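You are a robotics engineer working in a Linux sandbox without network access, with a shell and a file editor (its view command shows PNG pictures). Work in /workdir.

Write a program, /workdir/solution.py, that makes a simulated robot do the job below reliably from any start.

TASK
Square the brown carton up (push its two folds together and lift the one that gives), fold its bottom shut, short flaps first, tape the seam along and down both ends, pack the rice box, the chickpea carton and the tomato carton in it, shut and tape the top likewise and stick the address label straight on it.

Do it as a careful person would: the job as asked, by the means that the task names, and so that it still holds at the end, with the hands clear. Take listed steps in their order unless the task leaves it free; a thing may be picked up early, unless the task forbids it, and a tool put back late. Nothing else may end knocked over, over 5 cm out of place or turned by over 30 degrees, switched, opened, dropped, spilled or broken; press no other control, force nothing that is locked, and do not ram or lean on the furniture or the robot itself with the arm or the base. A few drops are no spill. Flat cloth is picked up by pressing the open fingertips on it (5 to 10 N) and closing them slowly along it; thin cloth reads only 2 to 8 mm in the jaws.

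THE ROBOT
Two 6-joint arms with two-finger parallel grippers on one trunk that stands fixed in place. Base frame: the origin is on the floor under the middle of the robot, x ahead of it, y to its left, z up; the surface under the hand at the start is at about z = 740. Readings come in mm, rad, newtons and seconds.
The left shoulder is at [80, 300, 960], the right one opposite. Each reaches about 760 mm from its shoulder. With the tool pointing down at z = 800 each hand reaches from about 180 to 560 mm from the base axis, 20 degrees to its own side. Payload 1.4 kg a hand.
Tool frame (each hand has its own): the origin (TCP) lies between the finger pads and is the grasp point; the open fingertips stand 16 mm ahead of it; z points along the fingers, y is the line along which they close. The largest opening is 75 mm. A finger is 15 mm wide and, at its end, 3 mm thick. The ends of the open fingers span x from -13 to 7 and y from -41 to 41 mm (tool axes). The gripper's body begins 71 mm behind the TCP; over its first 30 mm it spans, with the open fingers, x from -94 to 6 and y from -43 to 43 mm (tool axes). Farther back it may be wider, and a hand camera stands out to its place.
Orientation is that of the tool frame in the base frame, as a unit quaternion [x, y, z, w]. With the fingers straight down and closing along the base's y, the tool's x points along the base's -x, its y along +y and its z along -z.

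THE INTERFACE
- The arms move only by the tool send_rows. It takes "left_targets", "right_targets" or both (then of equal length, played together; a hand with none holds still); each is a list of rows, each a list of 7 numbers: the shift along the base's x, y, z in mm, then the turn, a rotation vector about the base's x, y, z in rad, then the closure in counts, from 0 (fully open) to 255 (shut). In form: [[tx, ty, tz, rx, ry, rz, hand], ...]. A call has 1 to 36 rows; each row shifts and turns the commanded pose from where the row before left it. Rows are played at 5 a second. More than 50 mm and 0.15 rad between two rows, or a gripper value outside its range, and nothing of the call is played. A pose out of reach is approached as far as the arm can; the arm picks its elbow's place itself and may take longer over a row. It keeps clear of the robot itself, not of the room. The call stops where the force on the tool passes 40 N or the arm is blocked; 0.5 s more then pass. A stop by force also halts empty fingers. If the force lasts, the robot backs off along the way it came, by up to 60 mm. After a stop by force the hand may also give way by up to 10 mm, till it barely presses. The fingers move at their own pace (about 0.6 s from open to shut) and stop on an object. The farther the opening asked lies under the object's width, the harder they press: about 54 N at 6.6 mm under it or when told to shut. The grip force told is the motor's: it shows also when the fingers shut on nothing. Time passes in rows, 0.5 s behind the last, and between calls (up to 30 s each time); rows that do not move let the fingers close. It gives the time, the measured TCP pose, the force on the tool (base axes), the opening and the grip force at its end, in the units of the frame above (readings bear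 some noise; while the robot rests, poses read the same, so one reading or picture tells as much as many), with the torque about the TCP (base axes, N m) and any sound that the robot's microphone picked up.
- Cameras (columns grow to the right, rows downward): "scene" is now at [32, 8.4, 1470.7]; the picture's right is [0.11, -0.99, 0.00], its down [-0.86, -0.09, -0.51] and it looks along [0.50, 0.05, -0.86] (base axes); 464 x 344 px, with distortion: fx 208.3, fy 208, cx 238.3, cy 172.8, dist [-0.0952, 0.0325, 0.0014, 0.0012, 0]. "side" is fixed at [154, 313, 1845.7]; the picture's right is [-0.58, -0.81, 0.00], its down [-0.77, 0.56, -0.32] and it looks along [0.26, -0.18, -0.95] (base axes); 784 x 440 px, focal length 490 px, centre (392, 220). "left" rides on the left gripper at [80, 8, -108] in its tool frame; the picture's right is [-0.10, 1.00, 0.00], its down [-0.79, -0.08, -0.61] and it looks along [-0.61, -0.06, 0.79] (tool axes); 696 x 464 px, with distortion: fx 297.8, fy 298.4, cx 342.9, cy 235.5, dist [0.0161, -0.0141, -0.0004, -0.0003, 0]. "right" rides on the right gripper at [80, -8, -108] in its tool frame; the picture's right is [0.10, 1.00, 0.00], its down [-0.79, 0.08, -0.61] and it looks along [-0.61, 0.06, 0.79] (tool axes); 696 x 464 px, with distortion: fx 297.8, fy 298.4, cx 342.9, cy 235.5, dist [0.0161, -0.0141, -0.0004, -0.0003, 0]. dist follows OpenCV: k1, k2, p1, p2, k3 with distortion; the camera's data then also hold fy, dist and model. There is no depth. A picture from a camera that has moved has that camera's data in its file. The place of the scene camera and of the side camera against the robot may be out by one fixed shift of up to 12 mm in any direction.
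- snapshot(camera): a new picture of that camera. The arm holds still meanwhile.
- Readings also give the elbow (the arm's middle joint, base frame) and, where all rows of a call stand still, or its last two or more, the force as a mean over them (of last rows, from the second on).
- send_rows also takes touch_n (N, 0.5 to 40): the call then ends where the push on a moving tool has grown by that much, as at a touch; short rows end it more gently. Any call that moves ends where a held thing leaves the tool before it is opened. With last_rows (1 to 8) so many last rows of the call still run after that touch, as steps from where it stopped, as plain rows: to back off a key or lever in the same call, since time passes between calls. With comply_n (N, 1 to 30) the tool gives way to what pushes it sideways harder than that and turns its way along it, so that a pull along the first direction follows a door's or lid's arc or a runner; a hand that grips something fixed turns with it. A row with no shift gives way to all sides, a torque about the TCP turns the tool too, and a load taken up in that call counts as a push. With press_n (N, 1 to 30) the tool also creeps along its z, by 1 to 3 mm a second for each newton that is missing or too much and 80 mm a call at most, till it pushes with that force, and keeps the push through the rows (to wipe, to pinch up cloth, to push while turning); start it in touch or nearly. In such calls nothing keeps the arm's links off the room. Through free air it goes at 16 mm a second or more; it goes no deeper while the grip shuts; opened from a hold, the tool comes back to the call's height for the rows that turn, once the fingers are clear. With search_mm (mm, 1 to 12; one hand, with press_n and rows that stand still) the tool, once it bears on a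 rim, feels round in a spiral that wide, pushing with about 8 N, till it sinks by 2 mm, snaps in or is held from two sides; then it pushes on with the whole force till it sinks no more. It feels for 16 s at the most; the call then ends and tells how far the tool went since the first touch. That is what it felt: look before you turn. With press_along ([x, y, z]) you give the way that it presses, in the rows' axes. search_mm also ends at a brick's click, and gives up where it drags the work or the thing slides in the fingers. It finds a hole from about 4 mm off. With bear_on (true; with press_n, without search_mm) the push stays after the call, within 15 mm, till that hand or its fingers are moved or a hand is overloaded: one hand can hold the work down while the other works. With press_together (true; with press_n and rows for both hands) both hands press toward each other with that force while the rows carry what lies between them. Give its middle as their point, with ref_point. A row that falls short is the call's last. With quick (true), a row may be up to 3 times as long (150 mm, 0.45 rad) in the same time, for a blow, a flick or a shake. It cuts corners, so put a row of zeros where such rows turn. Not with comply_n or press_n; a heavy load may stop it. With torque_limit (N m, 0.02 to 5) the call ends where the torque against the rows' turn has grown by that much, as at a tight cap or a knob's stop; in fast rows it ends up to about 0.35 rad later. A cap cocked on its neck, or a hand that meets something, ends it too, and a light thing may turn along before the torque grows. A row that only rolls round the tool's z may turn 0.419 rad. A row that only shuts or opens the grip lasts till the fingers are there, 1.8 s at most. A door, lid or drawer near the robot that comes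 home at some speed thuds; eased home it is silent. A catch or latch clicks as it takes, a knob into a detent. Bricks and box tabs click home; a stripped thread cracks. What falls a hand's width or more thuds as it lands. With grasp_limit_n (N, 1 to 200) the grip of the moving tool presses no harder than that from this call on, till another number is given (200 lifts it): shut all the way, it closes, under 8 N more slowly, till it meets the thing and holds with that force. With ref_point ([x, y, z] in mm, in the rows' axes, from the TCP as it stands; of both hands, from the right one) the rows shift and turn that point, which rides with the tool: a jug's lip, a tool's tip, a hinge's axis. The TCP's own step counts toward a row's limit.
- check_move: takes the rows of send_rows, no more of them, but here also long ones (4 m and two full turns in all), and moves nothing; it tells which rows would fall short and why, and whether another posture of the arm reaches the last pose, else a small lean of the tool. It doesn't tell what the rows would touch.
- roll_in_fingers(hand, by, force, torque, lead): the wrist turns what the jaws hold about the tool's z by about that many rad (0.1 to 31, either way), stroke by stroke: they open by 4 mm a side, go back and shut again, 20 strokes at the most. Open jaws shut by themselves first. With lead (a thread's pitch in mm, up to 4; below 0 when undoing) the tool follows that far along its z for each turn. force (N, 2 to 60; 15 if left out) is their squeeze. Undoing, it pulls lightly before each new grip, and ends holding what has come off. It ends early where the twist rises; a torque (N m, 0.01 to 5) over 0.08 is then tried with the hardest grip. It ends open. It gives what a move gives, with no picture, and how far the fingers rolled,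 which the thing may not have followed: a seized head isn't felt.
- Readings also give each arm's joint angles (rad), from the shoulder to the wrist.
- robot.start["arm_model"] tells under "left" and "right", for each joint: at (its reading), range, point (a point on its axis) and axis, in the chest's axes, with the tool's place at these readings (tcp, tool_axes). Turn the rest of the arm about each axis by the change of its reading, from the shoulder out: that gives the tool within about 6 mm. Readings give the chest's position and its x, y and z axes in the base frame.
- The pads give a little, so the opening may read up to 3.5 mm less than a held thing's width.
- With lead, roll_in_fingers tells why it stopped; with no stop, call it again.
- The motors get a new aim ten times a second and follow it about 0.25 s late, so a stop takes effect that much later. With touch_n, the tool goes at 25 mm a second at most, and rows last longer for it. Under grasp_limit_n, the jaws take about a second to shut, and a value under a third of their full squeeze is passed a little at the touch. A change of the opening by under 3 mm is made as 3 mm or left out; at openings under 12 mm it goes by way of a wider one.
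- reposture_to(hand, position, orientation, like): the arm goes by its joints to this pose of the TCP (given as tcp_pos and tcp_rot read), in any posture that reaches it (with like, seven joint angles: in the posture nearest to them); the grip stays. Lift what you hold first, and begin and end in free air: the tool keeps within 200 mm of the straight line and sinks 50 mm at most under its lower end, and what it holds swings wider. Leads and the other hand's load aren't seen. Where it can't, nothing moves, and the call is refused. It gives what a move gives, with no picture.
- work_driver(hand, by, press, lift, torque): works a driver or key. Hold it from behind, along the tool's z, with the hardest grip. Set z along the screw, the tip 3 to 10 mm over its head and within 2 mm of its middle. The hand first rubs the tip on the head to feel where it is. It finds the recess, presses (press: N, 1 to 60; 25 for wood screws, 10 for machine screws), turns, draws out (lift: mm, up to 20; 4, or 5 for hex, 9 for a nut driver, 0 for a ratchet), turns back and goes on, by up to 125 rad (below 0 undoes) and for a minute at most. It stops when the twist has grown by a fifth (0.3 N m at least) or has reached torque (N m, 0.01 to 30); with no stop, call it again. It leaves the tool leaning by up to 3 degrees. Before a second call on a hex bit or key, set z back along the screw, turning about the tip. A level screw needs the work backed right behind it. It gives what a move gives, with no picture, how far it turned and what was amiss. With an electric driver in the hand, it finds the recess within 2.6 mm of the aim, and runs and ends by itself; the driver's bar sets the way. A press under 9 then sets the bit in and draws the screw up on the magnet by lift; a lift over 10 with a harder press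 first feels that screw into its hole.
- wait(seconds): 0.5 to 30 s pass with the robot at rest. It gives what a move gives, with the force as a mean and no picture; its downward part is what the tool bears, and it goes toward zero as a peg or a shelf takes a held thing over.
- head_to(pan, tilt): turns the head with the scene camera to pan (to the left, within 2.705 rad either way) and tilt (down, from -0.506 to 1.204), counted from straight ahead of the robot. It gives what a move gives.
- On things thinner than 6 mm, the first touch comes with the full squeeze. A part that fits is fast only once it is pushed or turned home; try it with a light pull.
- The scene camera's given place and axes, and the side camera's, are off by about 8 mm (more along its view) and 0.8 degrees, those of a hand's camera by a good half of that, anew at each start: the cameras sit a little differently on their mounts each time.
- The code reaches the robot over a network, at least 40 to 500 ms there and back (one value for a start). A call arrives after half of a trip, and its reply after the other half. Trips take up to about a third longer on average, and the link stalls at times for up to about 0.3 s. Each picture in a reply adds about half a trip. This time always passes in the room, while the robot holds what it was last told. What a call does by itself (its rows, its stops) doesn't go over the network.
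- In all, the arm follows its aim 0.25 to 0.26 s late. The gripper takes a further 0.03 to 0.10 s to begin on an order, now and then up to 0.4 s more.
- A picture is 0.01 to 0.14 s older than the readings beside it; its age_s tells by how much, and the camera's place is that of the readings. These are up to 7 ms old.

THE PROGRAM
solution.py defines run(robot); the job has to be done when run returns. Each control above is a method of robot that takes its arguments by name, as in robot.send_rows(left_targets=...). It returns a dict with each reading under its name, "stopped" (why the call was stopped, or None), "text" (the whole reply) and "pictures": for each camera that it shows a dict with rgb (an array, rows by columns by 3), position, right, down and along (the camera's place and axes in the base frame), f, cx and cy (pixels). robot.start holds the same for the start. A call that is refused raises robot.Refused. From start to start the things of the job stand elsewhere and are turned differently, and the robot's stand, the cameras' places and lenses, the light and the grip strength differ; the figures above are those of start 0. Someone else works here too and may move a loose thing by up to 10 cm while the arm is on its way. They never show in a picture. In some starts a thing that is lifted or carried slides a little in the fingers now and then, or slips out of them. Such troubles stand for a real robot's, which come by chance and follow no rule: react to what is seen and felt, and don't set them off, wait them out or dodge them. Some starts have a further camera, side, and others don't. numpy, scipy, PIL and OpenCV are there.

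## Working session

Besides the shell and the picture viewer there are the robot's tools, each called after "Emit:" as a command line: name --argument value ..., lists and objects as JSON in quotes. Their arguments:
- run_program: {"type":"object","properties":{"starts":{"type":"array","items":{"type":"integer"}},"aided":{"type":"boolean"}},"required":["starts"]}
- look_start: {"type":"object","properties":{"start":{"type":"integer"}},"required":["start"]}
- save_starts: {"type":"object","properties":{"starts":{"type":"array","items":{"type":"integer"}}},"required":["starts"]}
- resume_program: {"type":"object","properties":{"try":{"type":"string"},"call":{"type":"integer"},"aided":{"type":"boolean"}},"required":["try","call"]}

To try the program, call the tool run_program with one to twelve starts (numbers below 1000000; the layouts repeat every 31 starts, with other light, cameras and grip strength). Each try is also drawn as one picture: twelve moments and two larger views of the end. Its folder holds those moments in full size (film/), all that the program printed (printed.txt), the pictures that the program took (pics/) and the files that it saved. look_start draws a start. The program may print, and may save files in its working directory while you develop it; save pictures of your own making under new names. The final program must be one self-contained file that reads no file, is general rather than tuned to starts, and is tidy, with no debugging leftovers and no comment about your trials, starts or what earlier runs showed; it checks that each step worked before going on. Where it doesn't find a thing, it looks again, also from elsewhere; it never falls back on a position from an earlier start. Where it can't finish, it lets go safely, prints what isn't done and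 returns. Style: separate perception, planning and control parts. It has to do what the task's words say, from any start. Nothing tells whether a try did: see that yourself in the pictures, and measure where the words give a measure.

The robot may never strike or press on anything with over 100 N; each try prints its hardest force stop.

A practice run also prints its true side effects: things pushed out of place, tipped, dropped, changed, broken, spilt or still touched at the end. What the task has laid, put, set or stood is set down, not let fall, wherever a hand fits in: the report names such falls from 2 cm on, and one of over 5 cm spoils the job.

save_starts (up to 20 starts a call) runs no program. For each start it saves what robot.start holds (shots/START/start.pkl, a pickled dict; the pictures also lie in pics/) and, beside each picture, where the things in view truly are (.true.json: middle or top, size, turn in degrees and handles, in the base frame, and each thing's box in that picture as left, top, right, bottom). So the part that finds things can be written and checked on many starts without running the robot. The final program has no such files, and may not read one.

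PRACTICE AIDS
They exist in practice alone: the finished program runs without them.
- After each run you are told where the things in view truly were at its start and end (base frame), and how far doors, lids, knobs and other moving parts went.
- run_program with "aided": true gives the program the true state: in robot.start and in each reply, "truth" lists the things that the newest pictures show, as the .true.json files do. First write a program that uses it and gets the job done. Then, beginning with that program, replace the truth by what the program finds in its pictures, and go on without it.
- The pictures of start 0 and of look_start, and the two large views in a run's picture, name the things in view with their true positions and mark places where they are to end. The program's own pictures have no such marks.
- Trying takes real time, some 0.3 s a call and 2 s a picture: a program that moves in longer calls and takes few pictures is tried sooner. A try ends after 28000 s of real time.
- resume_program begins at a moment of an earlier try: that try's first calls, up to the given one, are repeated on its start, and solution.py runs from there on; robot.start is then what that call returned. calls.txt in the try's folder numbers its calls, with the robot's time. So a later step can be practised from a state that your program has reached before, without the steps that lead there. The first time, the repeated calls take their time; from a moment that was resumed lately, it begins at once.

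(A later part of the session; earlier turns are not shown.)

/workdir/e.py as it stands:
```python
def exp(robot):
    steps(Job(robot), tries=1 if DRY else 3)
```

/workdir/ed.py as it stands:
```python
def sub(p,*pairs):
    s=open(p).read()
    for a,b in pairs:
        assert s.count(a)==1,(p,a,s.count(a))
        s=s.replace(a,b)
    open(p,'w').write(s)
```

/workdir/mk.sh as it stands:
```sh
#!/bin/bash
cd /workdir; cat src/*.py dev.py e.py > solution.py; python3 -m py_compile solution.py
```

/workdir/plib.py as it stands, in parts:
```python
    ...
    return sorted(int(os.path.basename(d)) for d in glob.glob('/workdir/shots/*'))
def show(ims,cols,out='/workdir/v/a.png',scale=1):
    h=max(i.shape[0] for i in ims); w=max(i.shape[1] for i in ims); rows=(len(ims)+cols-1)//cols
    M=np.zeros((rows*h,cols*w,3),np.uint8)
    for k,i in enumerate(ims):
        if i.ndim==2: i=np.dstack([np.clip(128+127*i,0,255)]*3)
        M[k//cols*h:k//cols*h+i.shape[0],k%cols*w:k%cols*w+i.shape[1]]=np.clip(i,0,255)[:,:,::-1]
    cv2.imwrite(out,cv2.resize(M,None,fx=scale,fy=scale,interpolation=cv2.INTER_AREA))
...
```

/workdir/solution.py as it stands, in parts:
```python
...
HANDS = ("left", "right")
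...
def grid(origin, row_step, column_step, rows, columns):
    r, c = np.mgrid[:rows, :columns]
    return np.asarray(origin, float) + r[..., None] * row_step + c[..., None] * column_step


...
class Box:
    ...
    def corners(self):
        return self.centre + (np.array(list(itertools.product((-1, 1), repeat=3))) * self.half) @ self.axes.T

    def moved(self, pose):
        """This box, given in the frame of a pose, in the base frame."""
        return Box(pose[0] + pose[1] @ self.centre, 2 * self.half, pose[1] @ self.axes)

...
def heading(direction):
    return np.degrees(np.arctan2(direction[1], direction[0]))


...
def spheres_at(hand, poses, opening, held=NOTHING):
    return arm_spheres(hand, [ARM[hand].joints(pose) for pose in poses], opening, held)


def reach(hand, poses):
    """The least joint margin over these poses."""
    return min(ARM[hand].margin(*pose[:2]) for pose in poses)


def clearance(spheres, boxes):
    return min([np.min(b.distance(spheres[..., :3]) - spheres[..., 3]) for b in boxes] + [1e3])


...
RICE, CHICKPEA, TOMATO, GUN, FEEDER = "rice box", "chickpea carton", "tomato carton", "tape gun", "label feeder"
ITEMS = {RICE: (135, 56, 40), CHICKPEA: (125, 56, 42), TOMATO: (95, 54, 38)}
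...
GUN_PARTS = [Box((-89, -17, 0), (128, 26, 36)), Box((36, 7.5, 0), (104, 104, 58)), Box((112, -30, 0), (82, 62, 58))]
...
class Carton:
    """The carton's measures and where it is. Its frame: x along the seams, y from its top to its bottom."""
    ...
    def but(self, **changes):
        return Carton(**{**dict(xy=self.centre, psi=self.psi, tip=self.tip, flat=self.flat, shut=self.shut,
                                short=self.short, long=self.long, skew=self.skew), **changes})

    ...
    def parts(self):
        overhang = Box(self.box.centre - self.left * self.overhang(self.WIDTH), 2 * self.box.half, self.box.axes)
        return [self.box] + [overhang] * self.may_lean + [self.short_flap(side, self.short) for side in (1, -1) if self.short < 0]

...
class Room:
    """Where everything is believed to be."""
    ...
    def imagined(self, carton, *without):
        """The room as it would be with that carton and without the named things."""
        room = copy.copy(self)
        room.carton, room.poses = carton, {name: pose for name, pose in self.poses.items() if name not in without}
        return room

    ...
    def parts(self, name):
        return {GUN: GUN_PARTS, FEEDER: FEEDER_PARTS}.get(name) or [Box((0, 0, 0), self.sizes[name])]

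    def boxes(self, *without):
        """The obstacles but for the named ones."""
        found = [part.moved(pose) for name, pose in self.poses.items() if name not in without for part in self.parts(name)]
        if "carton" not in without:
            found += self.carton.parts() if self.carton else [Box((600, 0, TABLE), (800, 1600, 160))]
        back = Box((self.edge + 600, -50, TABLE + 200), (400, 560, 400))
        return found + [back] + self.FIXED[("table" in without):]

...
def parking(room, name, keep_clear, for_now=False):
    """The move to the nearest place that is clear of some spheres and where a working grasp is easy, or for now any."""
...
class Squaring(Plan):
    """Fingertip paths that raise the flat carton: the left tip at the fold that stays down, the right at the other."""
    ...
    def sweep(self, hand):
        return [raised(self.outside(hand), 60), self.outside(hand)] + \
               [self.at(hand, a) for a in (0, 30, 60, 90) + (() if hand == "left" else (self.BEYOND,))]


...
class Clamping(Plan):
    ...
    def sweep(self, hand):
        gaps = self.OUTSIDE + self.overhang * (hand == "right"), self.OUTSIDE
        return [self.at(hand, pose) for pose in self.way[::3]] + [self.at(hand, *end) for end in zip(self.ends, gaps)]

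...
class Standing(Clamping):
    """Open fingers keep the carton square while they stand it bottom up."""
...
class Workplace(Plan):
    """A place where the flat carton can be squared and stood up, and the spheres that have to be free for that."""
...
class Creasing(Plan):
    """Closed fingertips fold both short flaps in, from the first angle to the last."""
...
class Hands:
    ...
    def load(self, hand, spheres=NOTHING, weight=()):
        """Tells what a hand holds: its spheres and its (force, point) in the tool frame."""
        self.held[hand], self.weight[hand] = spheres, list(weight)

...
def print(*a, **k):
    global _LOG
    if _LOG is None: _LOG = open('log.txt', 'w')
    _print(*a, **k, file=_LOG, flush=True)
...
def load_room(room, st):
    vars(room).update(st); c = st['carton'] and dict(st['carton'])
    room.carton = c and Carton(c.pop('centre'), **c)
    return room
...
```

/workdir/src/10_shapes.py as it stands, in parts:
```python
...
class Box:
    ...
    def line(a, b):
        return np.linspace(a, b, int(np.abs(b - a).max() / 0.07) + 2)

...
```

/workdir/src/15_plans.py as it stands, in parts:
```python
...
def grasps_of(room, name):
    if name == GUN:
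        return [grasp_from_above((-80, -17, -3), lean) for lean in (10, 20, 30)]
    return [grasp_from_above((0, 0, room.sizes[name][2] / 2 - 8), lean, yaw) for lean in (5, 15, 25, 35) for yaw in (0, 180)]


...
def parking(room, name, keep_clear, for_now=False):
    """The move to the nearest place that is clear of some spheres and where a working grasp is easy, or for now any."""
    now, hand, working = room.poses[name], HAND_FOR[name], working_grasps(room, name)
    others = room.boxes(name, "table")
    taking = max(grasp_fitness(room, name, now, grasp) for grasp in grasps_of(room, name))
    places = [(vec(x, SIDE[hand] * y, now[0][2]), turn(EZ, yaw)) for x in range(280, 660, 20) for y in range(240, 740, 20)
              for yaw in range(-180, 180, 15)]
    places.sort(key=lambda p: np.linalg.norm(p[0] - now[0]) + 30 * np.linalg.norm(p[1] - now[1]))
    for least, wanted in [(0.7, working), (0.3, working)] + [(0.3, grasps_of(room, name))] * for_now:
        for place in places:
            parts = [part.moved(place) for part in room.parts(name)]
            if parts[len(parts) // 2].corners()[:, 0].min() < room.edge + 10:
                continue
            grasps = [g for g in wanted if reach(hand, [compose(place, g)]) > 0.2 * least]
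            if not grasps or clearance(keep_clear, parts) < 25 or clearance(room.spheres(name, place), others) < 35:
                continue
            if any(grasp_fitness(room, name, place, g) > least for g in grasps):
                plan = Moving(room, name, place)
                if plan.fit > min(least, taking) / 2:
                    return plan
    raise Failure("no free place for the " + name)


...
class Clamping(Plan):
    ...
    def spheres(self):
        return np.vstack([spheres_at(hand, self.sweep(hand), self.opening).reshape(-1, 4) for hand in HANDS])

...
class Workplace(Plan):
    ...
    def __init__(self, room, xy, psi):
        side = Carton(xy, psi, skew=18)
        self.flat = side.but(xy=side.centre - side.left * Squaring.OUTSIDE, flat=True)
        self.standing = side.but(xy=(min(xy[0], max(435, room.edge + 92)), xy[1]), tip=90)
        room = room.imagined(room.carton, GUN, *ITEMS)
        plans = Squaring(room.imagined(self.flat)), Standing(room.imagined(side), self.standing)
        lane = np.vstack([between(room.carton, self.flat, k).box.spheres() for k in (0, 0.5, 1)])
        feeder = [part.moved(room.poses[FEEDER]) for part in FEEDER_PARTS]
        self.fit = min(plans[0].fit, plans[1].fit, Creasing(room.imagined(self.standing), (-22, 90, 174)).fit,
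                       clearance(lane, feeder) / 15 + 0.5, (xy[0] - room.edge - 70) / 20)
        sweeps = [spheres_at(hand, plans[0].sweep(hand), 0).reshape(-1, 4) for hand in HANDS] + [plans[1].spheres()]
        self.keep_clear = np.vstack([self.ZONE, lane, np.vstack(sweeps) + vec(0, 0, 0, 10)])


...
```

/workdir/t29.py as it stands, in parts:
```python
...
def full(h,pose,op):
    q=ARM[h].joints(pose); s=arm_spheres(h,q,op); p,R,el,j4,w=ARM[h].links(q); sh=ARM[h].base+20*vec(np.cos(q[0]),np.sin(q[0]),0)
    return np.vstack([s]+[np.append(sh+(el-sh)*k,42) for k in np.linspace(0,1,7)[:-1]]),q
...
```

```bash
cd /workdir && cat src/05_camera.py; cat dev.py; cat t47.py dryall.sh ov.sh lg.sh
```

```text
# ---------------------------------------------------------------- perception: pictures and outlines

class View:
    """One picture, freed of its distortion, with its camera's place. error: how the camera truly sits on its mount."""

    def __init__(self, pic, zoom, error=np.zeros(6)):
        lens = np.array([[pic["f"], 0, pic["cx"]], [0, pic.get("fy", pic["f"]), pic["cy"]], [0, 0, 1.0]])
        self.size = tuple(int(n * zoom * 1.1) for n in pic["rgb"].shape[1::-1])
        self.focal, self.middle = pic["f"] * zoom, np.array(self.size) / 2
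        ideal = np.array([[self.focal, 0, self.middle[0]], [0, self.focal, self.middle[1]], [0, 0, 1.0]])
        maps = cv2.initUndistortRectifyMap(lens, np.array(pic.get("dist", np.zeros(5)), float), None, ideal, self.size, cv2.CV_32FC1)
        self.rgb = cv2.remap(pic["rgb"].astype(np.float32), *maps, cv2.INTER_LINEAR, borderMode=cv2.BORDER_REPLICATE)
        self.inside = cv2.remap(np.ones(pic["rgb"].shape[:2], np.float32), *maps, cv2.INTER_LINEAR) > 0.99
        self.told = np.array(pic["position"], float), Rot.from_matrix(
            np.column_stack([pic["right"], pic["down"], pic["along"]])).as_matrix()
        self.origin, self.axes = compose(self.told, pose_of(error))

    def project(self, points):
        """Pixels of base-frame points (any leading shape)."""
        c = (np.asarray(points, float) - self.origin) @ self.axes
        return c[..., :2] / np.maximum(c[..., 2:], 10.0) * self.focal + self.middle

    def pixels(self):
        return np.dstack(np.meshgrid(*map(np.arange, self.size)))

    def on_level(self, pixels, height):
        """Where the pixels' rays come to that height."""
        d = (np.asarray(pixels, float) - self.middle) / self.focal @ self.axes.T[:2] + self.axes[:, 2]
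        return self.origin + d * (height - self.origin[2]) / d[..., 2:]

    def sample(self, image, points):
        return lookup(image, self.project(points))

    def mask(self, solids):
        """1 where these solids show; each is given by the points of its convex hull."""
        mask = np.zeros(self.size[::-1], np.uint8)
        for solid in solids:
            cv2.fillConvexPoly(mask, cv2.convexHull(np.round(self.project(solid) * 8).astype(np.int32)), 1, shift=3)
        return mask

    def covered(self, spheres, margin):
        """Where these spheres may show."""
        mask, depths = np.zeros(self.size[::-1], np.uint8), (spheres[:, :3] - self.origin) @ self.axes[:, 2]
        for pixel, radius, depth in zip(self.project(spheres[:, :3]), spheres[:, 3] + margin, depths):
            if depth > 30:
                slant = np.hypot(1, np.linalg.norm(pixel - self.middle) / self.focal)
                cv2.circle(mask, tuple(int(x) for x in pixel), int(radius / depth * self.focal * min(slant, 1.5)), 1, -1)
        return mask > 0


def lookup(image, pixels):
    pixels = np.asarray(pixels, np.float32)
    return cv2.remap(image, pixels[..., 0], pixels[..., 1], cv2.INTER_LINEAR)


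def grid(origin, row_step, column_step, rows, columns):
    r, c = np.mgrid[:rows, :columns]
    return np.asarray(origin, float) + r[..., None] * row_step + c[..., None] * column_step


def outline(view, solids):
    """Points along the outline of some solids, as weights of their corners, and the outward normals in the picture."""
    pixels, ends = view.project(np.vstack(solids)), np.cumsum([0] + [len(solid) for solid in solids])
    weights, normals = [], []
    for first, last in zip(ends, ends[1:]):
        hull = first + cv2.convexHull(pixels[first:last].astype(np.float32), returnPoints=False)[:, 0]
        for i, j in zip(hull, np.roll(hull, -1)):
            d = pixels[j] - pixels[i]
            count = int(np.clip(np.linalg.norm(d) / 3, 1, 60))
            share = (np.arange(count) + 0.5) / count
            weights.append(np.zeros((count, len(pixels))))
            weights[-1][:, i], weights[-1][:, j] = 1 - share, share
            normals += [vec(d[1], -d[0]) / (np.linalg.norm(d) + 1e-9)] * count
    weights, normals = np.vstack(weights), np.array(normals)
    beside = view.project(weights @ np.vstack(solids)) + 1.8 * normals
    free = lookup(view.mask(solids).astype(np.float32), beside[None])[0] < 0.5
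    return weights[free], normals[free]


def snap(view, evidence, shape, guess, leeway, reach):
    """Fits the outline of shape(parameters), a list of solids, to where the evidence drops, within reach pixels.
    leeway: how far each parameter may be off. Gives the parameters and the share of the visible outline that was found."""
    guess, leeway, known = np.array(guess, float), np.array(leeway, float), (evidence != 0).astype(np.float32)
    x, found = guess.copy(), 0.0
    for span in (reach, (reach + 3) / 2, 3, 3):
        weights, normals = outline(view, shape(x))
        points = lambda p: view.project(weights @ np.vstack(shape(p)))
        at, offsets = points(x), np.arange(-span - 3, span + 3.1, 0.5)
        lines = at[:, None] + normals[:, None] * offsets[:, None]
        sums, seen = np.cumsum(lookup(evidence, lines), 1), np.cumsum(lookup(known, lines), 1)
        seen, offsets = seen[:, 10:-2] - seen[:, 2:-10] > 7.5, offsets[6:-6] + 0.25
        steps = (2 * sums[:, 6:-6] - sums[:, :-12] - sums[:, 12:]) / 12 * seen
        peak = np.argmax(steps * (1 - 0.3 * (offsets / span) ** 2), 1)
        height = steps[np.arange(len(at)), peak]
        near = np.maximum(steps - 0.7 * height[:, None], 0) * (np.abs(offsets - offsets[peak, None]) < 2.1)
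        wanted, strength = near @ offsets / (near.sum(1) + 1e-9), np.clip(height * 4 - 0.6, 0, 1)
        slopes = np.column_stack([np.sum((points(x + step) - at) * normals, 1) * 100 for step in np.diag(leeway / 100)])
        trust = strength
        for scale in np.geomspace(span, max(span / 4, 1.2), 6):
            move = np.linalg.solve(slopes.T * trust @ slopes + 2 * np.eye(len(x)), slopes.T * trust @ wanted - 2 * (x - guess) / leeway)
            trust = strength / (1 + ((wanted - slopes @ move) / scale) ** 2) ** 2
        visible = max(np.sum(seen[:, len(offsets) // 2]), len(at) / 3)
        x, found = x + move * leeway, np.sum(strength * (np.abs(wanted - slopes @ move) < 1.5)) / visible
    return x, found


def slide(view, layers, reach):
    """layers: pairs of evidence and solids, each hiding those before it. Finds the shift of up to reach pixels at which
    they cover most evidence; gives the sum of that, its mean over the pixels that bear any, and the shift on the table."""
    masks = [view.mask(solids) for _, solids in layers]
    u, v, width, height = cv2.boundingRect(np.bitwise_or.reduce(masks))
    if not width:
        return -np.inf, -1.0, np.zeros(2)
    hidden, total, known = np.zeros((height, width), np.float32), 0, 0
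    for (evidence, _), mask in zip(layers[::-1], masks[::-1]):
        shown = mask[v:v + height, u:u + width] * (1 - hidden)
        hidden += shown
        around = np.pad(evidence, reach)[v:v + height + 2 * reach, u:u + width + 2 * reach]
        total = total + cv2.matchTemplate(around, shown, cv2.TM_CCORR)
        known = known + cv2.matchTemplate((around != 0).astype(np.float32), shown, cv2.TM_CCORR)
    _, score, _, at = cv2.minMaxLoc(total)
    middle = np.vstack(layers[-1][1]).mean(0)
    shift = view.on_level(view.project(middle) + at - reach, middle[2]) - middle
    return score, score / max(known[at[::-1]], hidden.sum() / 2), shift[:2]


def search(view, look, guesses, reach):
    """Slides look(parameters), a list of layers, from each guess; the first two parameters are a place on the table.
    Gives the best sum of evidence, its mean and the parameters."""
    found = []
    for guess in guesses:
        x = np.array(guess, float)
        for span in (reach, 6):
            score, mean, shift = slide(view, look(x), span)
            x[:2] += shift
        found.append((score, mean, x))
    return max(found, key=lambda result: result[0])


def disc(centre, radius, axes=np.eye(3), length=0.0):
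    """The corners of a round plate or cylinder about the third axis."""
    rim = [(radius * np.cos(a), radius * np.sin(a), z) for a in np.arange(16) * np.pi / 8 for z in {-length / 2, length / 2}]
    return centre + np.array(rim) @ axes.T


class Colours:
    """Evidence for each colour in a view: from -1 (another colour) to 1, and 0 where nothing can be told."""

    def __init__(self, view, hidden, grey):
        """grey: how the grey table shows to this camera."""
        r, g, b = np.moveaxis(view.rgb / grey, -1, 0)
        total = r + b + 0.08
        red, yellow = (r - g) / total, (g - b) / total
        warm = red + yellow
        tests = {"card": [(warm - 0.14) / 0.14],
                 "grey": [(0.14 - warm) / 0.1],
                 "red": [(red - 0.26) / 0.12, (red - 2 * yellow) / 0.15],
                 "orange": [(warm - 0.4 + 0.5 * np.maximum(r - 1.25, 0)) / 0.08, (2 * yellow - red) / 0.1, (1.5 * red - yellow) / 0.08],
                 "yellow": [(yellow - 0.13) / 0.08, (yellow - 1.6 * red - 0.02) / 0.06],
                 "white": [(b - 1.15) / 0.35],
                 "dark": [(0.72 - r) / 0.25]}
        self.known = view.inside & ~hidden
        self.tests = tests

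    def __getitem__(self, colour):
        return (np.clip(np.min(self.tests[colour], 0) + 1e-6, -1, 1) * self.known).astype(np.float32)

    def filled(self, colour, gaps, rim=0):
        """The same with print of up to so many pixels filled in, and the white within rim pixels of the colour counted in."""
        image = np.where(self.known, self[colour], -1)
        image = np.maximum(image, np.minimum(cv2.dilate(image, np.ones((2 * rim + 1,) * 2)), self["white"]))
        return (cv2.morphologyEx(image, cv2.MORPH_CLOSE, np.ones((gaps | 1,) * 2)) * self.known).astype(np.float32)


# ---- development hooks
import pickle, os, sys
np.set_printoptions(precision=1, suppress=True, linewidth=200)
DEV = dict(n=0, truth={}, last_truth={}, log=[])
_LOG = None
_print = print
def print(*a, **k):
    global _LOG
    if _LOG is None: _LOG = open('log.txt', 'w')
    _print(*a, **k, file=_LOG, flush=True)
def _trace(s, part):
    DEV['n'] += 1
    o = s.read
    extra = [l for l in o['text'].split('\n') if not l.startswith(('stops so far', 'clock', 'left_', 'right_', 'chest', 'head pan')) and 'joints allow' not in l]
    out = '%3d t%5.1f' % (DEV['n'], o['clock'])
    for h in part:
        p, R = s.pose(h)
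        out += ' | %s %s e%s r%s F%s o%.1f' % (h[0], np.round(s.aim[h][0]).astype(int), p - s.aim[h][0], np.round(np.degrees(rotvec(R @ s.aim[h][1].T))).astype(int), np.round(s.force(h)).astype(int), s.opening(h))
    print(out.replace('  ', ' ').replace('[ ', '['), _short(' ; '.join(extra))[:300])
    DEV['log'].append((DEV['n'], {k: v for k, v in o.items() if k not in ('pictures', 'text')}, dict(s.aim), dict(s.closure)))
    if not DRY: pickle.dump(DEV['log'], open('reads.pkl', 'wb'))
def _seen(s, camera, reply):
    DEV['n'] += 1
    for t in reply.get('truth', []) or []:
        DEV['truth'][t['name']] = t
    DEV['last_truth'] = {t['name']: t for t in reply.get('truth', []) or []}
    pic = reply['pictures'][camera]
    if DRY: return
    cv2.imwrite('p%03d_%s.jpg' % (DEV['n'], camera), pic['rgb'][:, :, ::-1] if camera in ('scene', 'side') else pic['rgb'][::-1, ::-1, ::-1], [1, 92])
    pickle.dump(dict(pic=pic, truth=DEV['last_truth'], tag=DEV.pop('tag', {}), room=room_state(s.room), held=dict(s.held), read={k: v for k, v in s.read.items() if k not in ('pictures', 'text', 'arm_model')}), open('p%03d_%s.pkl' % (DEV['n'], camera), 'wb'))
    print('%3d picture %s' % (DEV['n'], camera))
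Hands.trace = _trace
Hands.seen = _seen
def _short(t):
    import re
    t = re.sub(r'stopped in row (\d+) \((\w)\w+ hand\): the force on the tool changed by as much.*?tool got', r'TOUCH\1\2', t)
    t = t.replace(' (the readings are from after the stop); the commanded pose is now the measured one', '').replace('the force on the tool passed its limit at', 'FORCE')
    return t.replace(' hand out of reach, approached as far as the arm can', ' OUT').replace(' (1 is at the shoulder)', '')
DRY = 'dry' in os.getcwd()
if DRY: Strip.correct = Job.borne = lambda *a: None; Hands.heard = lambda s: 'rip'; Squaring.span = lambda *a: 0
LOCAL = {'': ('centre', (0, 0, -86.75)), ' back wall': ('centre', (0, 0, 86.75)), ' left wall': ('centre', (121.75, 0, 0)), ' right wall': ('centre', (-121.75, 0, 0))}
for _e, _k in ((' top flap', -1), (' bottom flap', 1)):
    LOCAL.update({' front' + _e: ('pivot', (0, 50.5 * _k, -86.75)), ' back' + _e: ('pivot', (0, 50.5 * _k, 86.75)), ' left' + _e: ('pivot', (121.75, 47 * _k, 0)), ' right' + _e: ('pivot', (-121.75, 47 * _k, 0))})
def true_carton(T, c):
    """the carton c moved to where the truth has it; and the worst misfit"""
    pairs = []
    for n, (key, loc) in LOCAL.items():
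        t = T.get('brown carton' + n)
        if t is None: continue
        loc = np.array(loc, float)
        if c.flat:
            k = (loc[2] + 86.75) / 173.5; loc = vec(np.clip(loc[0], -120, 120) - 170 * k, loc[1], 0)
        pairs.append((loc, np.array(t[key])))
        if 'front' in n or 'back' in n:
            if 'flap' in n: a = np.array(t['axis']); a = a * np.sign(a @ c.left); pairs += [(loc + EX * k, np.array(t[key]) + a * k) for k in (-120, 120)]
    if len(pairs) < 2: return None, 0
    A = np.array([turn(EX, c.tip) @ a for a, b in pairs]); B = np.array([b for a, b in pairs])
    a, b = A - A.mean(0), B - B.mean(0)
    psi = np.degrees(np.arctan2(np.sum(a[:, 0] * b[:, 1] - a[:, 1] * b[:, 0]), np.sum(a[:, :2] * b[:, :2])))
    R = turn(EZ, psi); new = c.but(xy=B.mean(0) - R @ A.mean(0), psi=psi)
    return new, np.abs(new.centre + A @ R.T - B).max()
def angles(T):
    return ' '.join('%s=%d' % (''.join(w[0] for w in n.split()[2:]), t['now']) for n, t in sorted(T.items()) if 'now' in t)
EDGES = np.array([(545,368,235),(552,356,228),(528,469,284),(583,406,332),(570,358,288),(659,227,276),(680,339,320),(583,266,280),(649,341,324),(689,317,300),(538,325,228),(592,394,268),(608,245,296),(734,218,378),(542,345,276),(584,454,284),(577,229,228),(618,220,270),(504,272,288),(570,258,272),(658,221,268),(635,267,268),(674,339,336),(639,257,304),(606,314,270),(520,308,240),(564,332,232),(571,268,276),(669,275,328),(620,358,328),(629,171,284)])
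TNAME = {GUN: 'red tape gun', FEEDER: 'address label'}
def _count(s): DEV['n'] += 1
def _told(s, name, x, *a):
    t = DEV['last_truth'].get(TNAME.get(name, name)); err = ''
    if t: err = 'ERR %s %d' % (vec(x[0], x[1], x[3]) - t['centre'], wrap(x[2] - t['yaw'], 180 if name in ITEMS else 360))
    print('   saw', name[:4], np.round(x[:3]).astype(int), [round(float(v), 2) for v in a if np.isscalar(v)], err)
def _told_carton(s, c, x, score, mean, found):
    DEV['fits'] = DEV.get('fits', []) + [(c, x, score, mean, found)]
def _report(s, kind, result):
    T = DEV['last_truth']; fits = DEV.pop('fits', []); c = max(fits, key=lambda f: f[2])[0]
    new, miss = true_carton(T, c) if T else (None, 0)
    print('   %s=%s tip %d' % (kind, result, c.tip), c.centre[:2], '%.1f' % c.psi, 'skew %d' % c.skew if c.skew else '', c.long if max(c.long) else '', ' '.join('(%d %.2f %.2f)' % f[2:] for f in fits),
          'ERR %s %.1f miss %d' % ((c.centre - new.centre)[:2], c.psi - new.psi, miss) if new else '', angles(T))
    return result
_find_carton, _carton_moved = Eyes.find_carton, Eyes.carton_moved
Eyes.find_carton = lambda s, *a: _report(s, 'C', _find_carton(s, *a))
Eyes.carton_moved = lambda s: _report(s, 'moved', _carton_moved(s))
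def _told_roller(s, carton, place, contrast):
    T = DEV['last_truth']; tr = true_roller(s.hands, carton, T) if T else None; new = true_carton(T, carton)[0] if T else None
    print('     ROLLER seen', carton.offsets(place), round(float(contrast), 2), 'true', tr, 'carton off', new and carton.offsets(new.centre)[:2], new and round(new.psi - carton.psi, 1))
def _peek(s):
    s.scene(); T = DEV['last_truth']
    if T:
        new, miss = true_carton(T, s.room.carton)
        print('   peek', new and s.room.carton.offsets(new.centre)[:2], new and round(new.psi - s.room.carton.psi, 1), 'tilt', T.get('brown carton', {}).get('tilt'), angles(T))
Eyes.count, Eyes.told, Eyes.told_carton, Eyes.told_roller, Eyes.peek = _count, _told, _told_carton, _told_roller, _peek
class DryEyes:
    def __init__(s, H, room): s.H, s.room, s.mounts, s.labelled = H, room, {}, False
    def check_hand(s, hand): pass
    def survey(s):
        T = {t['name']: t for t in s.H.robot.start['truth']}; room = s.room
        for n in list(ITEMS) + [GUN, FEEDER]: t = T[TNAME.get(n, n)]; room.poses[n] = np.array(t['centre']), turn(EZ, t['yaw'])
        room.carton = true_carton(T, Carton((0, 0), 90, flat=True))[0]
        room.edge = float(min(EDGES, key=lambda e: np.linalg.norm(room.poses[FEEDER][0][:2] - e[:2]))[2])
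        print('   edge', room.edge)
    def find(s, n): pass
    def close_up(s, hand, n):
        s.H.robot.width = 0 if n == FEEDER else 2 * s.room.parts(n)[0].half[1] - 1
        return s.room.poses[n]
    def share(s, hand, colour, solid): return 0.2
    def find_carton(s, *states):
        if states: s.room.carton = states[0]
        return 0
    def carton_moved(s): return False
    def find_roller(s, *a): return None
    def taped_share(s): return 1.0
    def find_label(s):
        was, s.labelled = s.labelled, True
        return 1 if was else None
    def peek(s): pass
def true_roller(H, c, T):
    g = compose(H.pose('right'), inverse(TAPING_GRASP)); t = T.get('red tape gun')
    if not t or 'handles' not in t: return None
    d = unit(np.array(t['handles'][0]) - t['centre']); d0 = unit(g[1] @ vec(-93.2, -17.6, 0)); Rt = Rot.from_rotvec(np.cross(d0, d)).as_matrix() @ g[1]
    return (true_carton(T, c)[0] or c).offsets(np.array(t['centre']) + Rt @ ROLLER)
def roller(strip, plan):
    if not DRY: print('     roller', plan.roller(strip.hands.pose('right')), 'off', plan.offset)
if DRY: Eyes = DryEyes
def room_state(room):
    return dict(vars(room), carton=room.carton and {k: getattr(room.carton, k) for k in ('centre', 'psi', 'tip', 'flat', 'shut', 'short', 'long', 'skew')})
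def load_room(room, st):
    vars(room).update(st); c = st['carton'] and dict(st['carton'])
    room.carton = c and Carton(c.pop('centre'), **c)
    return room
def mark(J, k, label=''):
    st = dict(k=k, hands={k: v for k, v in vars(J.hands).items() if k not in ('robot', 'room', 'read')}, room=room_state(J.room), holding=J.holding, gun_home=J.gun_home, packing=J.packing,
              workplace=J.workplace and (J.workplace.flat.centre, J.workplace.keep_clear, J.workplace.flat.psi), truth=DEV['truth'], eyes={k: v for k, v in vars(J.eyes).items() if k not in ('H', 'hands', 'room')})
    pickle.dump(st, open('state%03d.pkl' % DEV['n'], 'wb')); print('=== MARK', DEV['n'], 'step', k, label, 't', round(J.hands.read['clock']))
def resume(robot, run, call):
    import glob
    J = Job(robot); d = glob.glob('/workdir/runs/%s*' % run)[0]; st = pickle.load(open(d + '/state%03d.pkl' % call, 'rb'))
    vars(J.hands).update(st['hands']); load_room(J.room, st['room']); J.holding, J.gun_home, DEV['truth'] = st['holding'], st['gun_home'], st['truth']; vars(J.eyes).update(st['eyes']); J.packing = st['packing']
    if st['workplace']: J.workplace = Workplace.__new__(Workplace); J.workplace.flat = Carton(st['workplace'][0], st['workplace'][2], flat=True); J.workplace.keep_clear = st['workplace'][1]; f = J.workplace.flat; m = f.centre + f.left * Squaring.OUTSIDE; J.workplace.standing = f.but(flat=False, tip=90, xy=(min(m[0], max(435, J.room.edge + 92)), m[1]))
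    DEV['log'] = [x for x in pickle.load(open(d + '/reads.pkl', 'rb')) if x[0] <= call]; DEV['n'] = call
    return J, st['k']
def steps(J, first=0, last=99, tries=3):
    for k, (name, step) in list(enumerate(J.steps() + [('gun back', J.return_gun)]))[first:last + 1]:
        mark(J, k, name); J.persist(step, tries)
    mark(J, k + 1, 'end')
def run(robot):
    import traceback
    try: exp(robot)
    except BaseException: print('!!! ' + traceback.format_exc()[-700:])
import sys,pickle,glob,os
os.makedirs('/tmp/dry_t',exist_ok=True); os.chdir('/tmp/dry_t')
exec(open('/workdir/solution.py').read())
import builtins; print=builtins.print
st=pickle.load(open('/tmp/dry20/state199.pkl','rb')); room=load_room(Room(),st['room'])
print(room.carton.centre,room.carton.psi,room.poses[FEEDER],room.poses.keys())
import time
for tip,shut in((270,1),(90,0)):
  for xy,psi in Taping.PLACES+[((455,-112),93),((470,-105),98)]:
    c=room.carton.but(xy=xy,psi=psi,tip=tip,shut=shut); r=room.imagined(c,GUN); p=Taping(r); r.carton=c.taped()
    right=spheres_at('right',[p.at(p.stops[-1][0],12,p.level)],24,p.gun)[0]
    t=time.time()
    q=route('left',ARM['left'].joints(REST['left']),ARM['left'].joints(raised(p.hold,35)),0,NOTHING,r.boxes(),right)
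    s=spheres_at('left',[raised(p.hold,35)],0)[0]
    print(tip,xy,psi,round(p.fit,2),p.choice,None if q is None else len(q),round(gap_between(s,right)),[round(clearance(s,[b])) for b in r.boxes()],round(time.time()-t,1))
#!/bin/bash
cd /workdir
one(){ OMP_NUM_THREADS=1 OPENBLAS_NUM_THREADS=1 python3 dry.py $1 > /tmp/dryout_$1.txt 2>&1; }
export -f one
echo ${@:-$(seq 0 30)} | tr ' ' '\n' | xargs -P2 -I{} bash -c 'one {}'
for i in ${@:-$(seq 0 30)}; do python3 - $i <<'P'
import sys,re
t=open('/tmp/dryout_%s.txt'%sys.argv[1]).read()
low=[f'{a}{b}' for a,b in re.findall(r'plan (\w+) (-?[\d.]+)',t) if float(b)<0.4]
last=re.findall(r'step (\d+)',t)
print(sys.argv[1],'step',last[-1:] ,re.findall(r'edge (\d+)',t),re.findall(r'workplace (\[.*?\])',t),'moves',t.count('Moving'),low,re.findall(r'!!! (\w+\(.*\))\n',t)[:1] or (t[-200:] if '!!!' in t or 'Error' in t else ''),[l[:70] for l in t.split('\n') if re.match(r'\d+ \{',l) and not re.match(r"\d+ \{'(left|right) table': \(-[0-9],",l) and 'REACH\': ((0.0' not in l])
P
done
#!/bin/bash
# overview of a run's log: ov.sh 056_start95 [from-step [to-step]]
d=$(ls -d /workdir/runs/$1* | head -1)
awk -v a=${2:-0} -v b=${3:-99} '/^=== MARK/{k=$5} k>=a&&k<=b' $d/log.txt | grep -v -E "picture|^ *[0-9]+ t *[0-9]|roller|^  File|^    [a-z~^]*[ ~^]*$" | sed -E 's/ +/ /g; s/=== MARK/\n#/; s/(bbf|fbf|lbf|rbf|btf|ftf|ltf|rtf)=-?[0-2]\b ?//g; s/bw=[0-9]+ ?//; s/ carton tip/C/; s/ tilt 0//; s/ plan / /' | tr '\n' '|' | sed 's/||#/\n#/g' | cut -c1-${4:-700}; echo
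#!/bin/bash
d=$(ls -d /workdir/runs/${1:-}* | tail -1); grep -v "picture" $d/log.txt | cut -c1-${2:-230}
```

```bash
cd /workdir && ./mk.sh; cat > t49.py <<'E'
import sys,pickle,glob,os
os.makedirs('/tmp/dry_t',exist_ok=True); os.chdir('/tmp/dry_t')
exec(open('/workdir/solution.py').read())
import builtins; print=builtins.print
st=pickle.load(open(sorted(glob.glob('/tmp/dry20/state*.pkl'))[1],'rb')); room=load_room(Room(),st['room'])
print(room.carton.centre,room.carton.psi,room.edge)
room=room.imagined(room.carton,GUN,*ITEMS)
for xy,psi in Workplace.PLACES[:12]:
    out=[]
    for skew in (0,10,18):
        side=Carton(xy,psi,skew=skew); flat=side.but(xy=side.centre-side.left*25,flat=True); standing=side.but(xy=(min(xy[0],435),xy[1]),tip=90)
        p=Standing(room.imagined(side),standing)
        out.append([round(p.fit,2)]+[round(reach(h,p.sweep(h))/.2,2) for h in HANDS])
    s=Squaring(room.imagined(flat))
    print(xy,psi,'sq',round(s.fit,2),[round(reach(h,s.sweep(h))/.2,2) for h in HANDS],[round(clearance(spheres_at(h,s.sweep(h),0),room.boxes('table','carton'))) for h in HANDS],s.swing,s.lean,'stand',out,'crease',round(Creasing(room.imagined(standing),(-22,90,174)).fit,2))
E
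python3 t49.py; nproc
```

```text
[498.5 -26.  747. ] 94.66801883634686 268.0
(472, 0) 90 sq 1.0 [np.float64(4.29), np.float64(1.15)] [57, 64] 5 15 stand [[np.float64(0.64), np.float64(0.64), np.float64(0.64)], [np.float64(0.48), np.float64(0.69), np.float64(0.5)], [np.float64(0.44), np.float64(0.69), np.float64(0.44)]] crease 1.0
(455, 0) 90 sq 1.0 [np.float64(4.31), np.float64(1.41)] [74, 81] 5 15 stand [[np.float64(0.63), np.float64(0.64), np.float64(0.65)], [np.float64(0.48), np.float64(0.67), np.float64(0.49)], [np.float64(0.43), np.float64(0.67), np.float64(0.43)]] crease 1.0
(440, 0) 90 sq 1.0 [np.float64(4.32), np.float64(1.6)] [88, 96] 5 15 stand [[np.float64(0.63), np.float64(0.63), np.float64(0.63)], [np.float64(0.48), np.float64(0.66), np.float64(0.48)], [np.float64(0.43), np.float64(0.66), np.float64(0.43)]] crease 1.0
(420, 0) 90 sq 1.0 [np.float64(4.35), np.float64(1.15)] [108, 102] 0 15 stand [[np.float64(0.61), np.float64(0.61), np.float64(0.61)], [np.float64(0.46), np.float64(0.64), np.float64(0.46)], [np.float64(0.44), np.float64(0.64), np.float64(0.44)]] crease 1.0
(400, 0) 90 sq 1.0 [np.float64(4.27), np.float64(1.37)] [106, 122] 0 15 stand [[np.float64(0.59), np.float64(0.59), np.float64(0.59)], [np.float64(0.45), np.float64(0.62), np.float64(0.45)], [np.float64(0.45), np.float64(0.62), np.float64(0.45)]] crease 1.0
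(380, 0) 90 sq 1.0 [np.float64(3.81), np.float64(1.56)] [86, 117] 0 15 stand [[np.float64(0.56), np.float64(0.56), np.float64(0.56)], [np.float64(0.44), np.float64(0.6), np.float64(0.44)], [np.float64(0.47), np.float64(0.6), np.float64(0.47)]] crease 1.0
(472, 25) 95 sq 1.0 [np.float64(4.38), np.float64(1.74)] [69, 65] 15 15 stand [[np.float64(0.55), np.float64(0.72), np.float64(0.55)], [np.float64(0.4), np.float64(0.74), np.float64(0.4)], [np.float64(0.34), np.float64(0.74), np.float64(0.34)]] crease 1.0
(455, 25) 95 sq 1.0 [np.float64(4.39), np.float64(1.48)] [86, 67] 10 15 stand [[np.float64(0.54), np.float64(0.69), np.float64(0.54)], [np.float64(0.39), np.float64(0.71), np.float64(0.39)], [np.float64(0.34), np.float64(0.71), np.float64(0.34)]] crease 1.0
(440, 25) 95 sq 1.0 [np.float64(4.4), np.float64(1.01)] [101, 68] 5 15 stand [[np.float64(0.54), np.float64(0.66), np.float64(0.54)], [np.float64(0.39), np.float64(0.68), np.float64(0.39)], [np.float64(0.34), np.float64(0.68), np.float64(0.34)]] crease 1.0
(420, 25) 95 sq 1.0 [np.float64(4.16), np.float64(1.34)] [111, 88] 5 15 stand [[np.float64(0.57), np.float64(0.64), np.float64(0.57)], [np.float64(0.38), np.float64(0.64), np.float64(0.38)], [np.float64(0.34), np.float64(0.64), np.float64(0.34)]] crease 1.0
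(400, 25) 95 sq 1.0 [np.float64(3.7), np.float64(1.61)] [91, 107] 5 15 stand [[np.float64(0.56), np.float64(0.6), np.float64(0.56)], [np.float64(0.45), np.float64(0.63), np.float64(0.45)], [np.float64(0.45), np.float64(0.63), np.float64(0.45)]] crease 1.0
(380, 25) 95 sq 1.0 [np.float64(3.25), np.float64(1.22)] [71, 115] 0 15 stand [[np.float64(0.55), np.float64(0.55), np.float64(0.55)], [np.float64(0.44), np.float64(0.59), np.float64(0.44)], [np.float64(0.46), np.float64(0.59), np.float64(0.46)]] crease 1.0
2
```

```bash
cd /workdir && python3 - <<'E'
from ed import sub
sub('src/15_plans.py',("min(plans[0].fit, plans[1].fit, Creasing","min(plans[0].fit, 1.3 * plans[1].fit, Creasing"))
E
./mk.sh; time ./dryall.sh
```

```text
0 step ['16'] ['235'] ['[380. -25.  90.]'] moves 4 []  ["62 {'left table': (-11, 1)}"]
1 step ['16'] ['228'] ['[380. -25.  90.]'] moves 3 []  ["51 {'left table': (-11, 1)}"]
2 step ['16'] ['284'] ['[472. -25.  90.]'] moves 3 []  ["46 {'left table': (-10, 0)}", "51 {'left table': (-13, 1)}", "55 {'left table': (-11, 10)}"]
3 step ['16'] ['332'] ['[472. -25.  90.]'] moves 5 []  ["57 {'left table': (-10, 0)}", "62 {'left table': (-13, 1)}", "66 {'left table': (-11, 10)}"]
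4 step ['16'] ['288'] ['[420. -25.  90.]'] moves 4 []  ["62 {'left table': (-12, 1)}", "66 {'left table': (-10, 10)}"]
5 step ['16'] ['276'] ['[472. -25.  90.]'] moves 3 []  ["38 {'left table': (-10, 0)}", "43 {'left table': (-13, 1)}", "47 {'left table': (-11, 10)}"]
6 step ['16'] ['320'] ['[472. -25.  90.]'] moves 4 []  ["57 {'left table': (-10, 0)}", "62 {'left table': (-13, 1)}", "66 {'left table': (-11, 10)}"]
7 step ['16'] ['280'] ['[420. -25.  90.]'] moves 4 []  ["62 {'left table': (-12, 1)}", "66 {'left table': (-10, 11)}"]
8 step ['16'] ['324'] ['[472. -25.  90.]'] moves 5 []  ["57 {'left table': (-10, 0)}", "62 {'left table': (-13, 1)}", "66 {'left table': (-11, 10)}"]
9 step ['16'] ['300'] ['[472. -25.  90.]'] moves 3 []  ["38 {'left table': (-10, 0)}", "43 {'left table': (-13, 1)}", "47 {'left table': (-11, 10)}"]
10 step ['16'] ['228'] ['[380. -25.  90.]'] moves 5 []  ["65 {'left table': (-11, 1)}"]
11 step ['16'] ['268'] ['[472. -25.  90.]'] moves 3 []  ["46 {'left table': (-10, 0)}", "51 {'left table': (-13, 1)}", "55 {'left table': (-11, 11)}"]
12 step ['16'] ['296'] ['[440. -25.  90.]'] moves 4 []  ["54 {'left table': (-12, 1)}", "58 {'left table': (-10, 10)}"]
13 step ['1'] ['378'] ['[472. -25.  90.]'] moves 2 [] ["Failure('no free place for the tomato carton')"] []
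14 step ['16'] ['276'] ['[380. -25.  90.]'] moves 4 []  ["62 {'left table': (-11, 1)}"]
15 step ['16'] ['284'] ['[472. -25.  90.]'] moves 4 []  ["57 {'left table': (-10, 0)}", "62 {'left table': (-13, 1)}", "66 {'left table': (-11, 10)}"]
16 step ['16'] ['228'] ['[420. -25.  90.]'] moves 3 []  ["51 {'left table': (-12, 1)}", "55 {'left table': (-10, 8)}"]
17 step ['16'] ['270'] ['[472. -25.  90.]'] moves 4 []  ["49 {'left table': (-10, 1)}", "54 {'left table': (-14, 1)}", "58 {'left table': (-12, 9)}"]
18 step ['16'] ['288'] ['[382.2   0.1  95. ]'] moves 4 ['Moving0.39', 'Carrying0.26']  ["62 {'left table': (-13, 1)}", "66 {'left table': (-10, 10)}"]
19 step ['16'] ['272'] ['[420. -25.  90.]'] moves 4 []  ["49 {'left table': (-10, 0)}", "54 {'left table': (-13, 1)}", "58 {'left table': (-11, 10)}"]
20 step ['16'] ['268'] ['[472. -25.  90.]'] moves 3 []  ["38 {'left table': (-10, 1)}", "43 {'left table': (-13, 1)}", "47 {'left table': (-11, 10)}"]
21 step ['16'] ['268'] ['[472. -25.  90.]'] moves 4 ['Moving0.11']  ["49 {'left table': (-10, 0)}", "54 {'left table': (-13, 1)}", "58 {'left table': (-11, 11)}"]
22 step ['16'] ['336'] ['[472. -25.  90.]'] moves 6 ['Moving0.37']  ["68 {'left table': (-10, 0)}", "73 {'left table': (-13, 1)}", "77 {'left table': (-11, 10)}"]
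23 step ['16'] ['304'] ['[472. -25.  90.]'] moves 4 []  ["49 {'left table': (-10, 0)}", "54 {'left table': (-13, 1)}", "58 {'left table': (-11, 7)}"]
24 step ['16'] ['270'] ['[472. -25.  90.]'] moves 4 []  ["57 {'left table': (-10, 0)}", "62 {'left table': (-13, 1)}", "66 {'left table': (-11, 10)}"]
25 step ['16'] ['240'] ['[382.2   0.1  95. ]'] moves 4 []  ["54 {'left table': (-11, 1)}"]
26 step ['16'] ['232'] ['[400. -25.  90.]'] moves 3 []  ["43 {'left table': (-12, 1)}"]
27 step ['16'] ['276'] ['[420. -25.  90.]'] moves 5 ['Standing0.34']  ["60 {'left table': (-10, 0)}", "65 {'left table': (-13, 1)}", "69 {'left table': (-11, 10)}"]
28 step ['16'] ['328'] ['[472. -25.  90.]'] moves 4 []  ["57 {'left table': (-10, 0)}", "62 {'left table': (-13, 1)}", "66 {'left table': (-11, 10)}"]
29 step ['16'] ['328'] ['[472. -25.  90.]'] moves 4 []  ["57 {'left table': (-10, 0)}", "62 {'left table': (-13, 1)}", "66 {'left table': (-11, 10)}"]
30 step ['16'] ['284'] ['[472. -25.  90.]'] moves 4 []  ["49 {'left table': (-10, 0)}", "54 {'left table': (-13, 1)}", "58 {'left table': (-11, 7)}"]
real	5m58.301s
user	11m10.014s
sys	0m19.366s
```

```bash
cd /workdir && cat /tmp/dryout_13.txt | cut -c1-200 | head -40; cat > t49.py <<'E'
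import sys,pickle,glob,os
os.makedirs('/tmp/dry_t',exist_ok=True); os.chdir('/tmp/dry_t')
exec(open('/workdir/solution.py').read())
import builtins; print=builtins.print
st=pickle.load(open(sorted(glob.glob('/tmp/dry13/state*.pkl'))[1],'rb')); room=load_room(Room(),st['room'])
print(room.carton.centre,room.carton.psi,room.edge)
for n,p in room.poses.items(): print(n,p[0],heading(p[1][:,0]))
w=Workplace(room,(472,0),90)
k=w.keep_clear
import matplotlib; matplotlib.use('Agg'); import matplotlib.pyplot as P
f,a=P.subplots(figsize=(12,7))
for s in k[k[:,2]-k[:,3]<740+60+25]: a.add_patch(P.Circle((-s[1],s[0]),s[3],fc='none',ec='b',lw=.3))
for n,p in room.poses.items():
    for part in room.parts(n):
        c=part.moved(p).corners()[[0,2,6,4,0]]; a.plot(-c[:,1],c[:,0],'r')
for b in room.carton.parts():
    c=b.corners()[[0,2,6,4,0]]; a.plot(-c[:,1],c[:,0],'k')
g=parking(room.imagined(room.carton,TOMATO),GUN,k,True).place
for part in GUN_PARTS:
    c=part.moved(g).corners()[[0,2,6,4,0]]; a.plot(-c[:,1],c[:,0],'g')
a.axhline(room.edge); a.set_xlim(-700,800); a.set_ylim(100,900); a.set_aspect(1); a.grid(); f.savefig('/workdir/v/a.png')
E
python3 t49.py
```

```text
=== MARK 0 step 0 find the things t 0
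   edge 378.0
=== MARK 2 step 1 make room t 5
    plan Workplace 0.46
   workplace [472. -25.  90.]
    plan Moving 0.6
   rests -18.88901751095898
    plan Moving 1.0
   rests -15.96391196164359
!!! Failure('no free place for the tomato carton')
!!! ocate
    self.put(HAND_FOR[name], self.pick(name, planner).place)
  File "solution.py", line 1695, in pick
    plan, tool = self.reach_for(name, planner)
  File "solution.py", line 1679, in reach_for
    plan = planner().checked()
  File "solution.py", line 1741, in <lambda>
    self.relocate(name, lambda: parking(room, name, keep_clear, for_now=True))
  File "solution.py", line 1024, in parking
    raise Failure("no free place for the " + name)
sol.Failure: no free place for the tomato carton
calls 24 t 44.2
[516.8  26.6 747. ] 89.52637334124994 378.0
rice box [477. 326. 760.] -51.0
chickpea carton [527. 207. 761.] 175.0
tomato carton [ 520. -559.  759.] 117.0
tape gun [ 584. -359.  769.] -10.999999999999998
label feeder [734. 218. 815.] -55.0Traceback (most recent call last):
  File "/workdir/t49.py", line 10, in <module>
    import matplotlib; matplotlib.use('Agg'); import matplotlib.pyplot as P
    ^^^^^^^^^^^^^^^^^
ModuleNotFoundError: No module named 'matplotlib'
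```

```bash
cd /workdir && python3 - <<'E'
s=open('t49.py').read()
s=s[:s.index('import matplotlib')]+'''
im=np.full((700,1400,3),255,np.uint8)
px=lambda p:(int(700-p[1]),int(850-p[0]))
def poly(b,col): cv2.polylines(im,[np.array([px(c) for c in b.corners()[[0,2,6,4]]])],True,col,2)
for s in k[k[:,2]-k[:,3]<740+60+25]: cv2.circle(im,px(s),int(s[3]),(255,200,200),1)
for n,p in room.poses.items():
    for part in room.parts(n): poly(part.moved(p),(0,0,255))
for b in room.carton.parts(): poly(b,(0,0,0))
try: g=parking(room,GUN,k).place; print('gun fits')
except Failure: g=parking(room.imagined(room.carton,TOMATO),GUN,k,True).place
for part in GUN_PARTS: poly(part.moved(g),(0,160,0))
cv2.line(im,px((room.edge,700)),px((room.edge,-700)),(0,0,0)); cv2.circle(im,px((60+150,-300)),4,(0,0,0))
cv2.imwrite('/workdir/v/a.png',im)
'''
open('t49.py','w').write(s)
E
python3 t49.py | tail -2
```

```text
tape gun [ 584. -359.  769.] -10.999999999999998
label feeder [734. 218. 815.] -55.0
```

View /workdir/v/a.png

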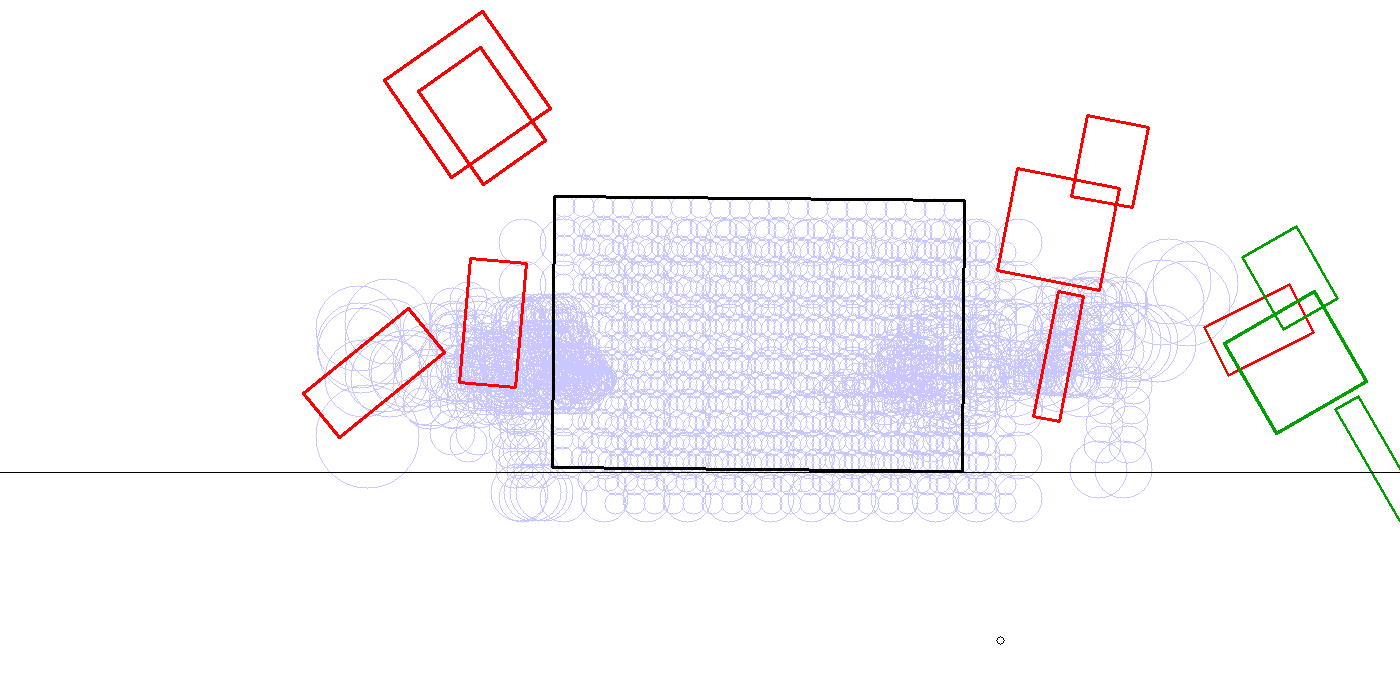

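```bash
cd /workdir && python3 - <<'E'
from ed import sub
sub('src/15_plans.py',("""    for least, wanted in [(0.7, working), (0.3, working)] + [(0.3, grasps_of(room, name))] * for_now:""",
"""    makeshift = [(0.3, grasps_of(room, name), 25), (0.15, grasps_of(room, name), 14)]
    for least, wanted, gap in [(0.7, working, 25), (0.3, working, 25)] + makeshift * for_now:"""),
("clearance(keep_clear, parts) < 25 or clearance(room.spheres(name, place), others) < 35","clearance(keep_clear, parts) < gap or clearance(room.spheres(name, place), others) < gap + 10"))
E
./mk.sh; time ./dryall.sh 13 21; grep -E "plan|MARK" /tmp/dryout_13.txt | head -30
```

```text
13 step ['16'] ['378'] ['[472. -25.  90.]'] moves 6 ['Moving0.21', 'Turning0.35', 'Carrying0.35', 'Moving0.16']  ["60 {'left table': (-10, 0)}", "65 {'left table': (-13, 1)}", "69 {'left table': (-11, 10)}"]
21 step ['16'] ['268'] ['[472. -25.  90.]'] moves 4 ['Moving0.11']  ["49 {'left table': (-10, 0)}", "54 {'left table': (-13, 1)}", "58 {'left table': (-11, 11)}"]
=== MARK 0 step 0 find the things t 0
=== MARK 2 step 1 make room t 5
    plan Workplace 0.46
    plan Moving 0.6
    plan Moving 1.0
    plan Moving 0.21
    plan Moving 1.0
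=== MARK 46 step 2 square the carton t 84
    plan Dragging 0.97
    plan Squaring 1.0
=== MARK 75 step 3 stand it bottom up t 139
    plan Standing 0.56
=== MARK 80 step 4 fold the short bottom flaps t 156
    plan Creasing 1.0
=== MARK 86 step 5 fold the long bottom flaps t 183
    plan Folding 0.54
=== MARK 97 step 6 tape the bottom t 214
    plan Carrying 1.0
    plan Taking 0.92
    plan Taping 0.65
=== MARK 146 step 7 turn the carton over t 351
    plan Turning 0.35
    plan Carrying 1.0
    plan Carrying 0.35
    plan Carrying 0.72
=== MARK 161 step 8 spread the short top flaps t 398
    plan Carrying 1.0
    plan Spreading 1.0
=== MARK 172 step 9 pack the rice box t 428
    plan Packing 0.97
real	0m36.319s
user	0m55.613s
sys	0m1.440s
```

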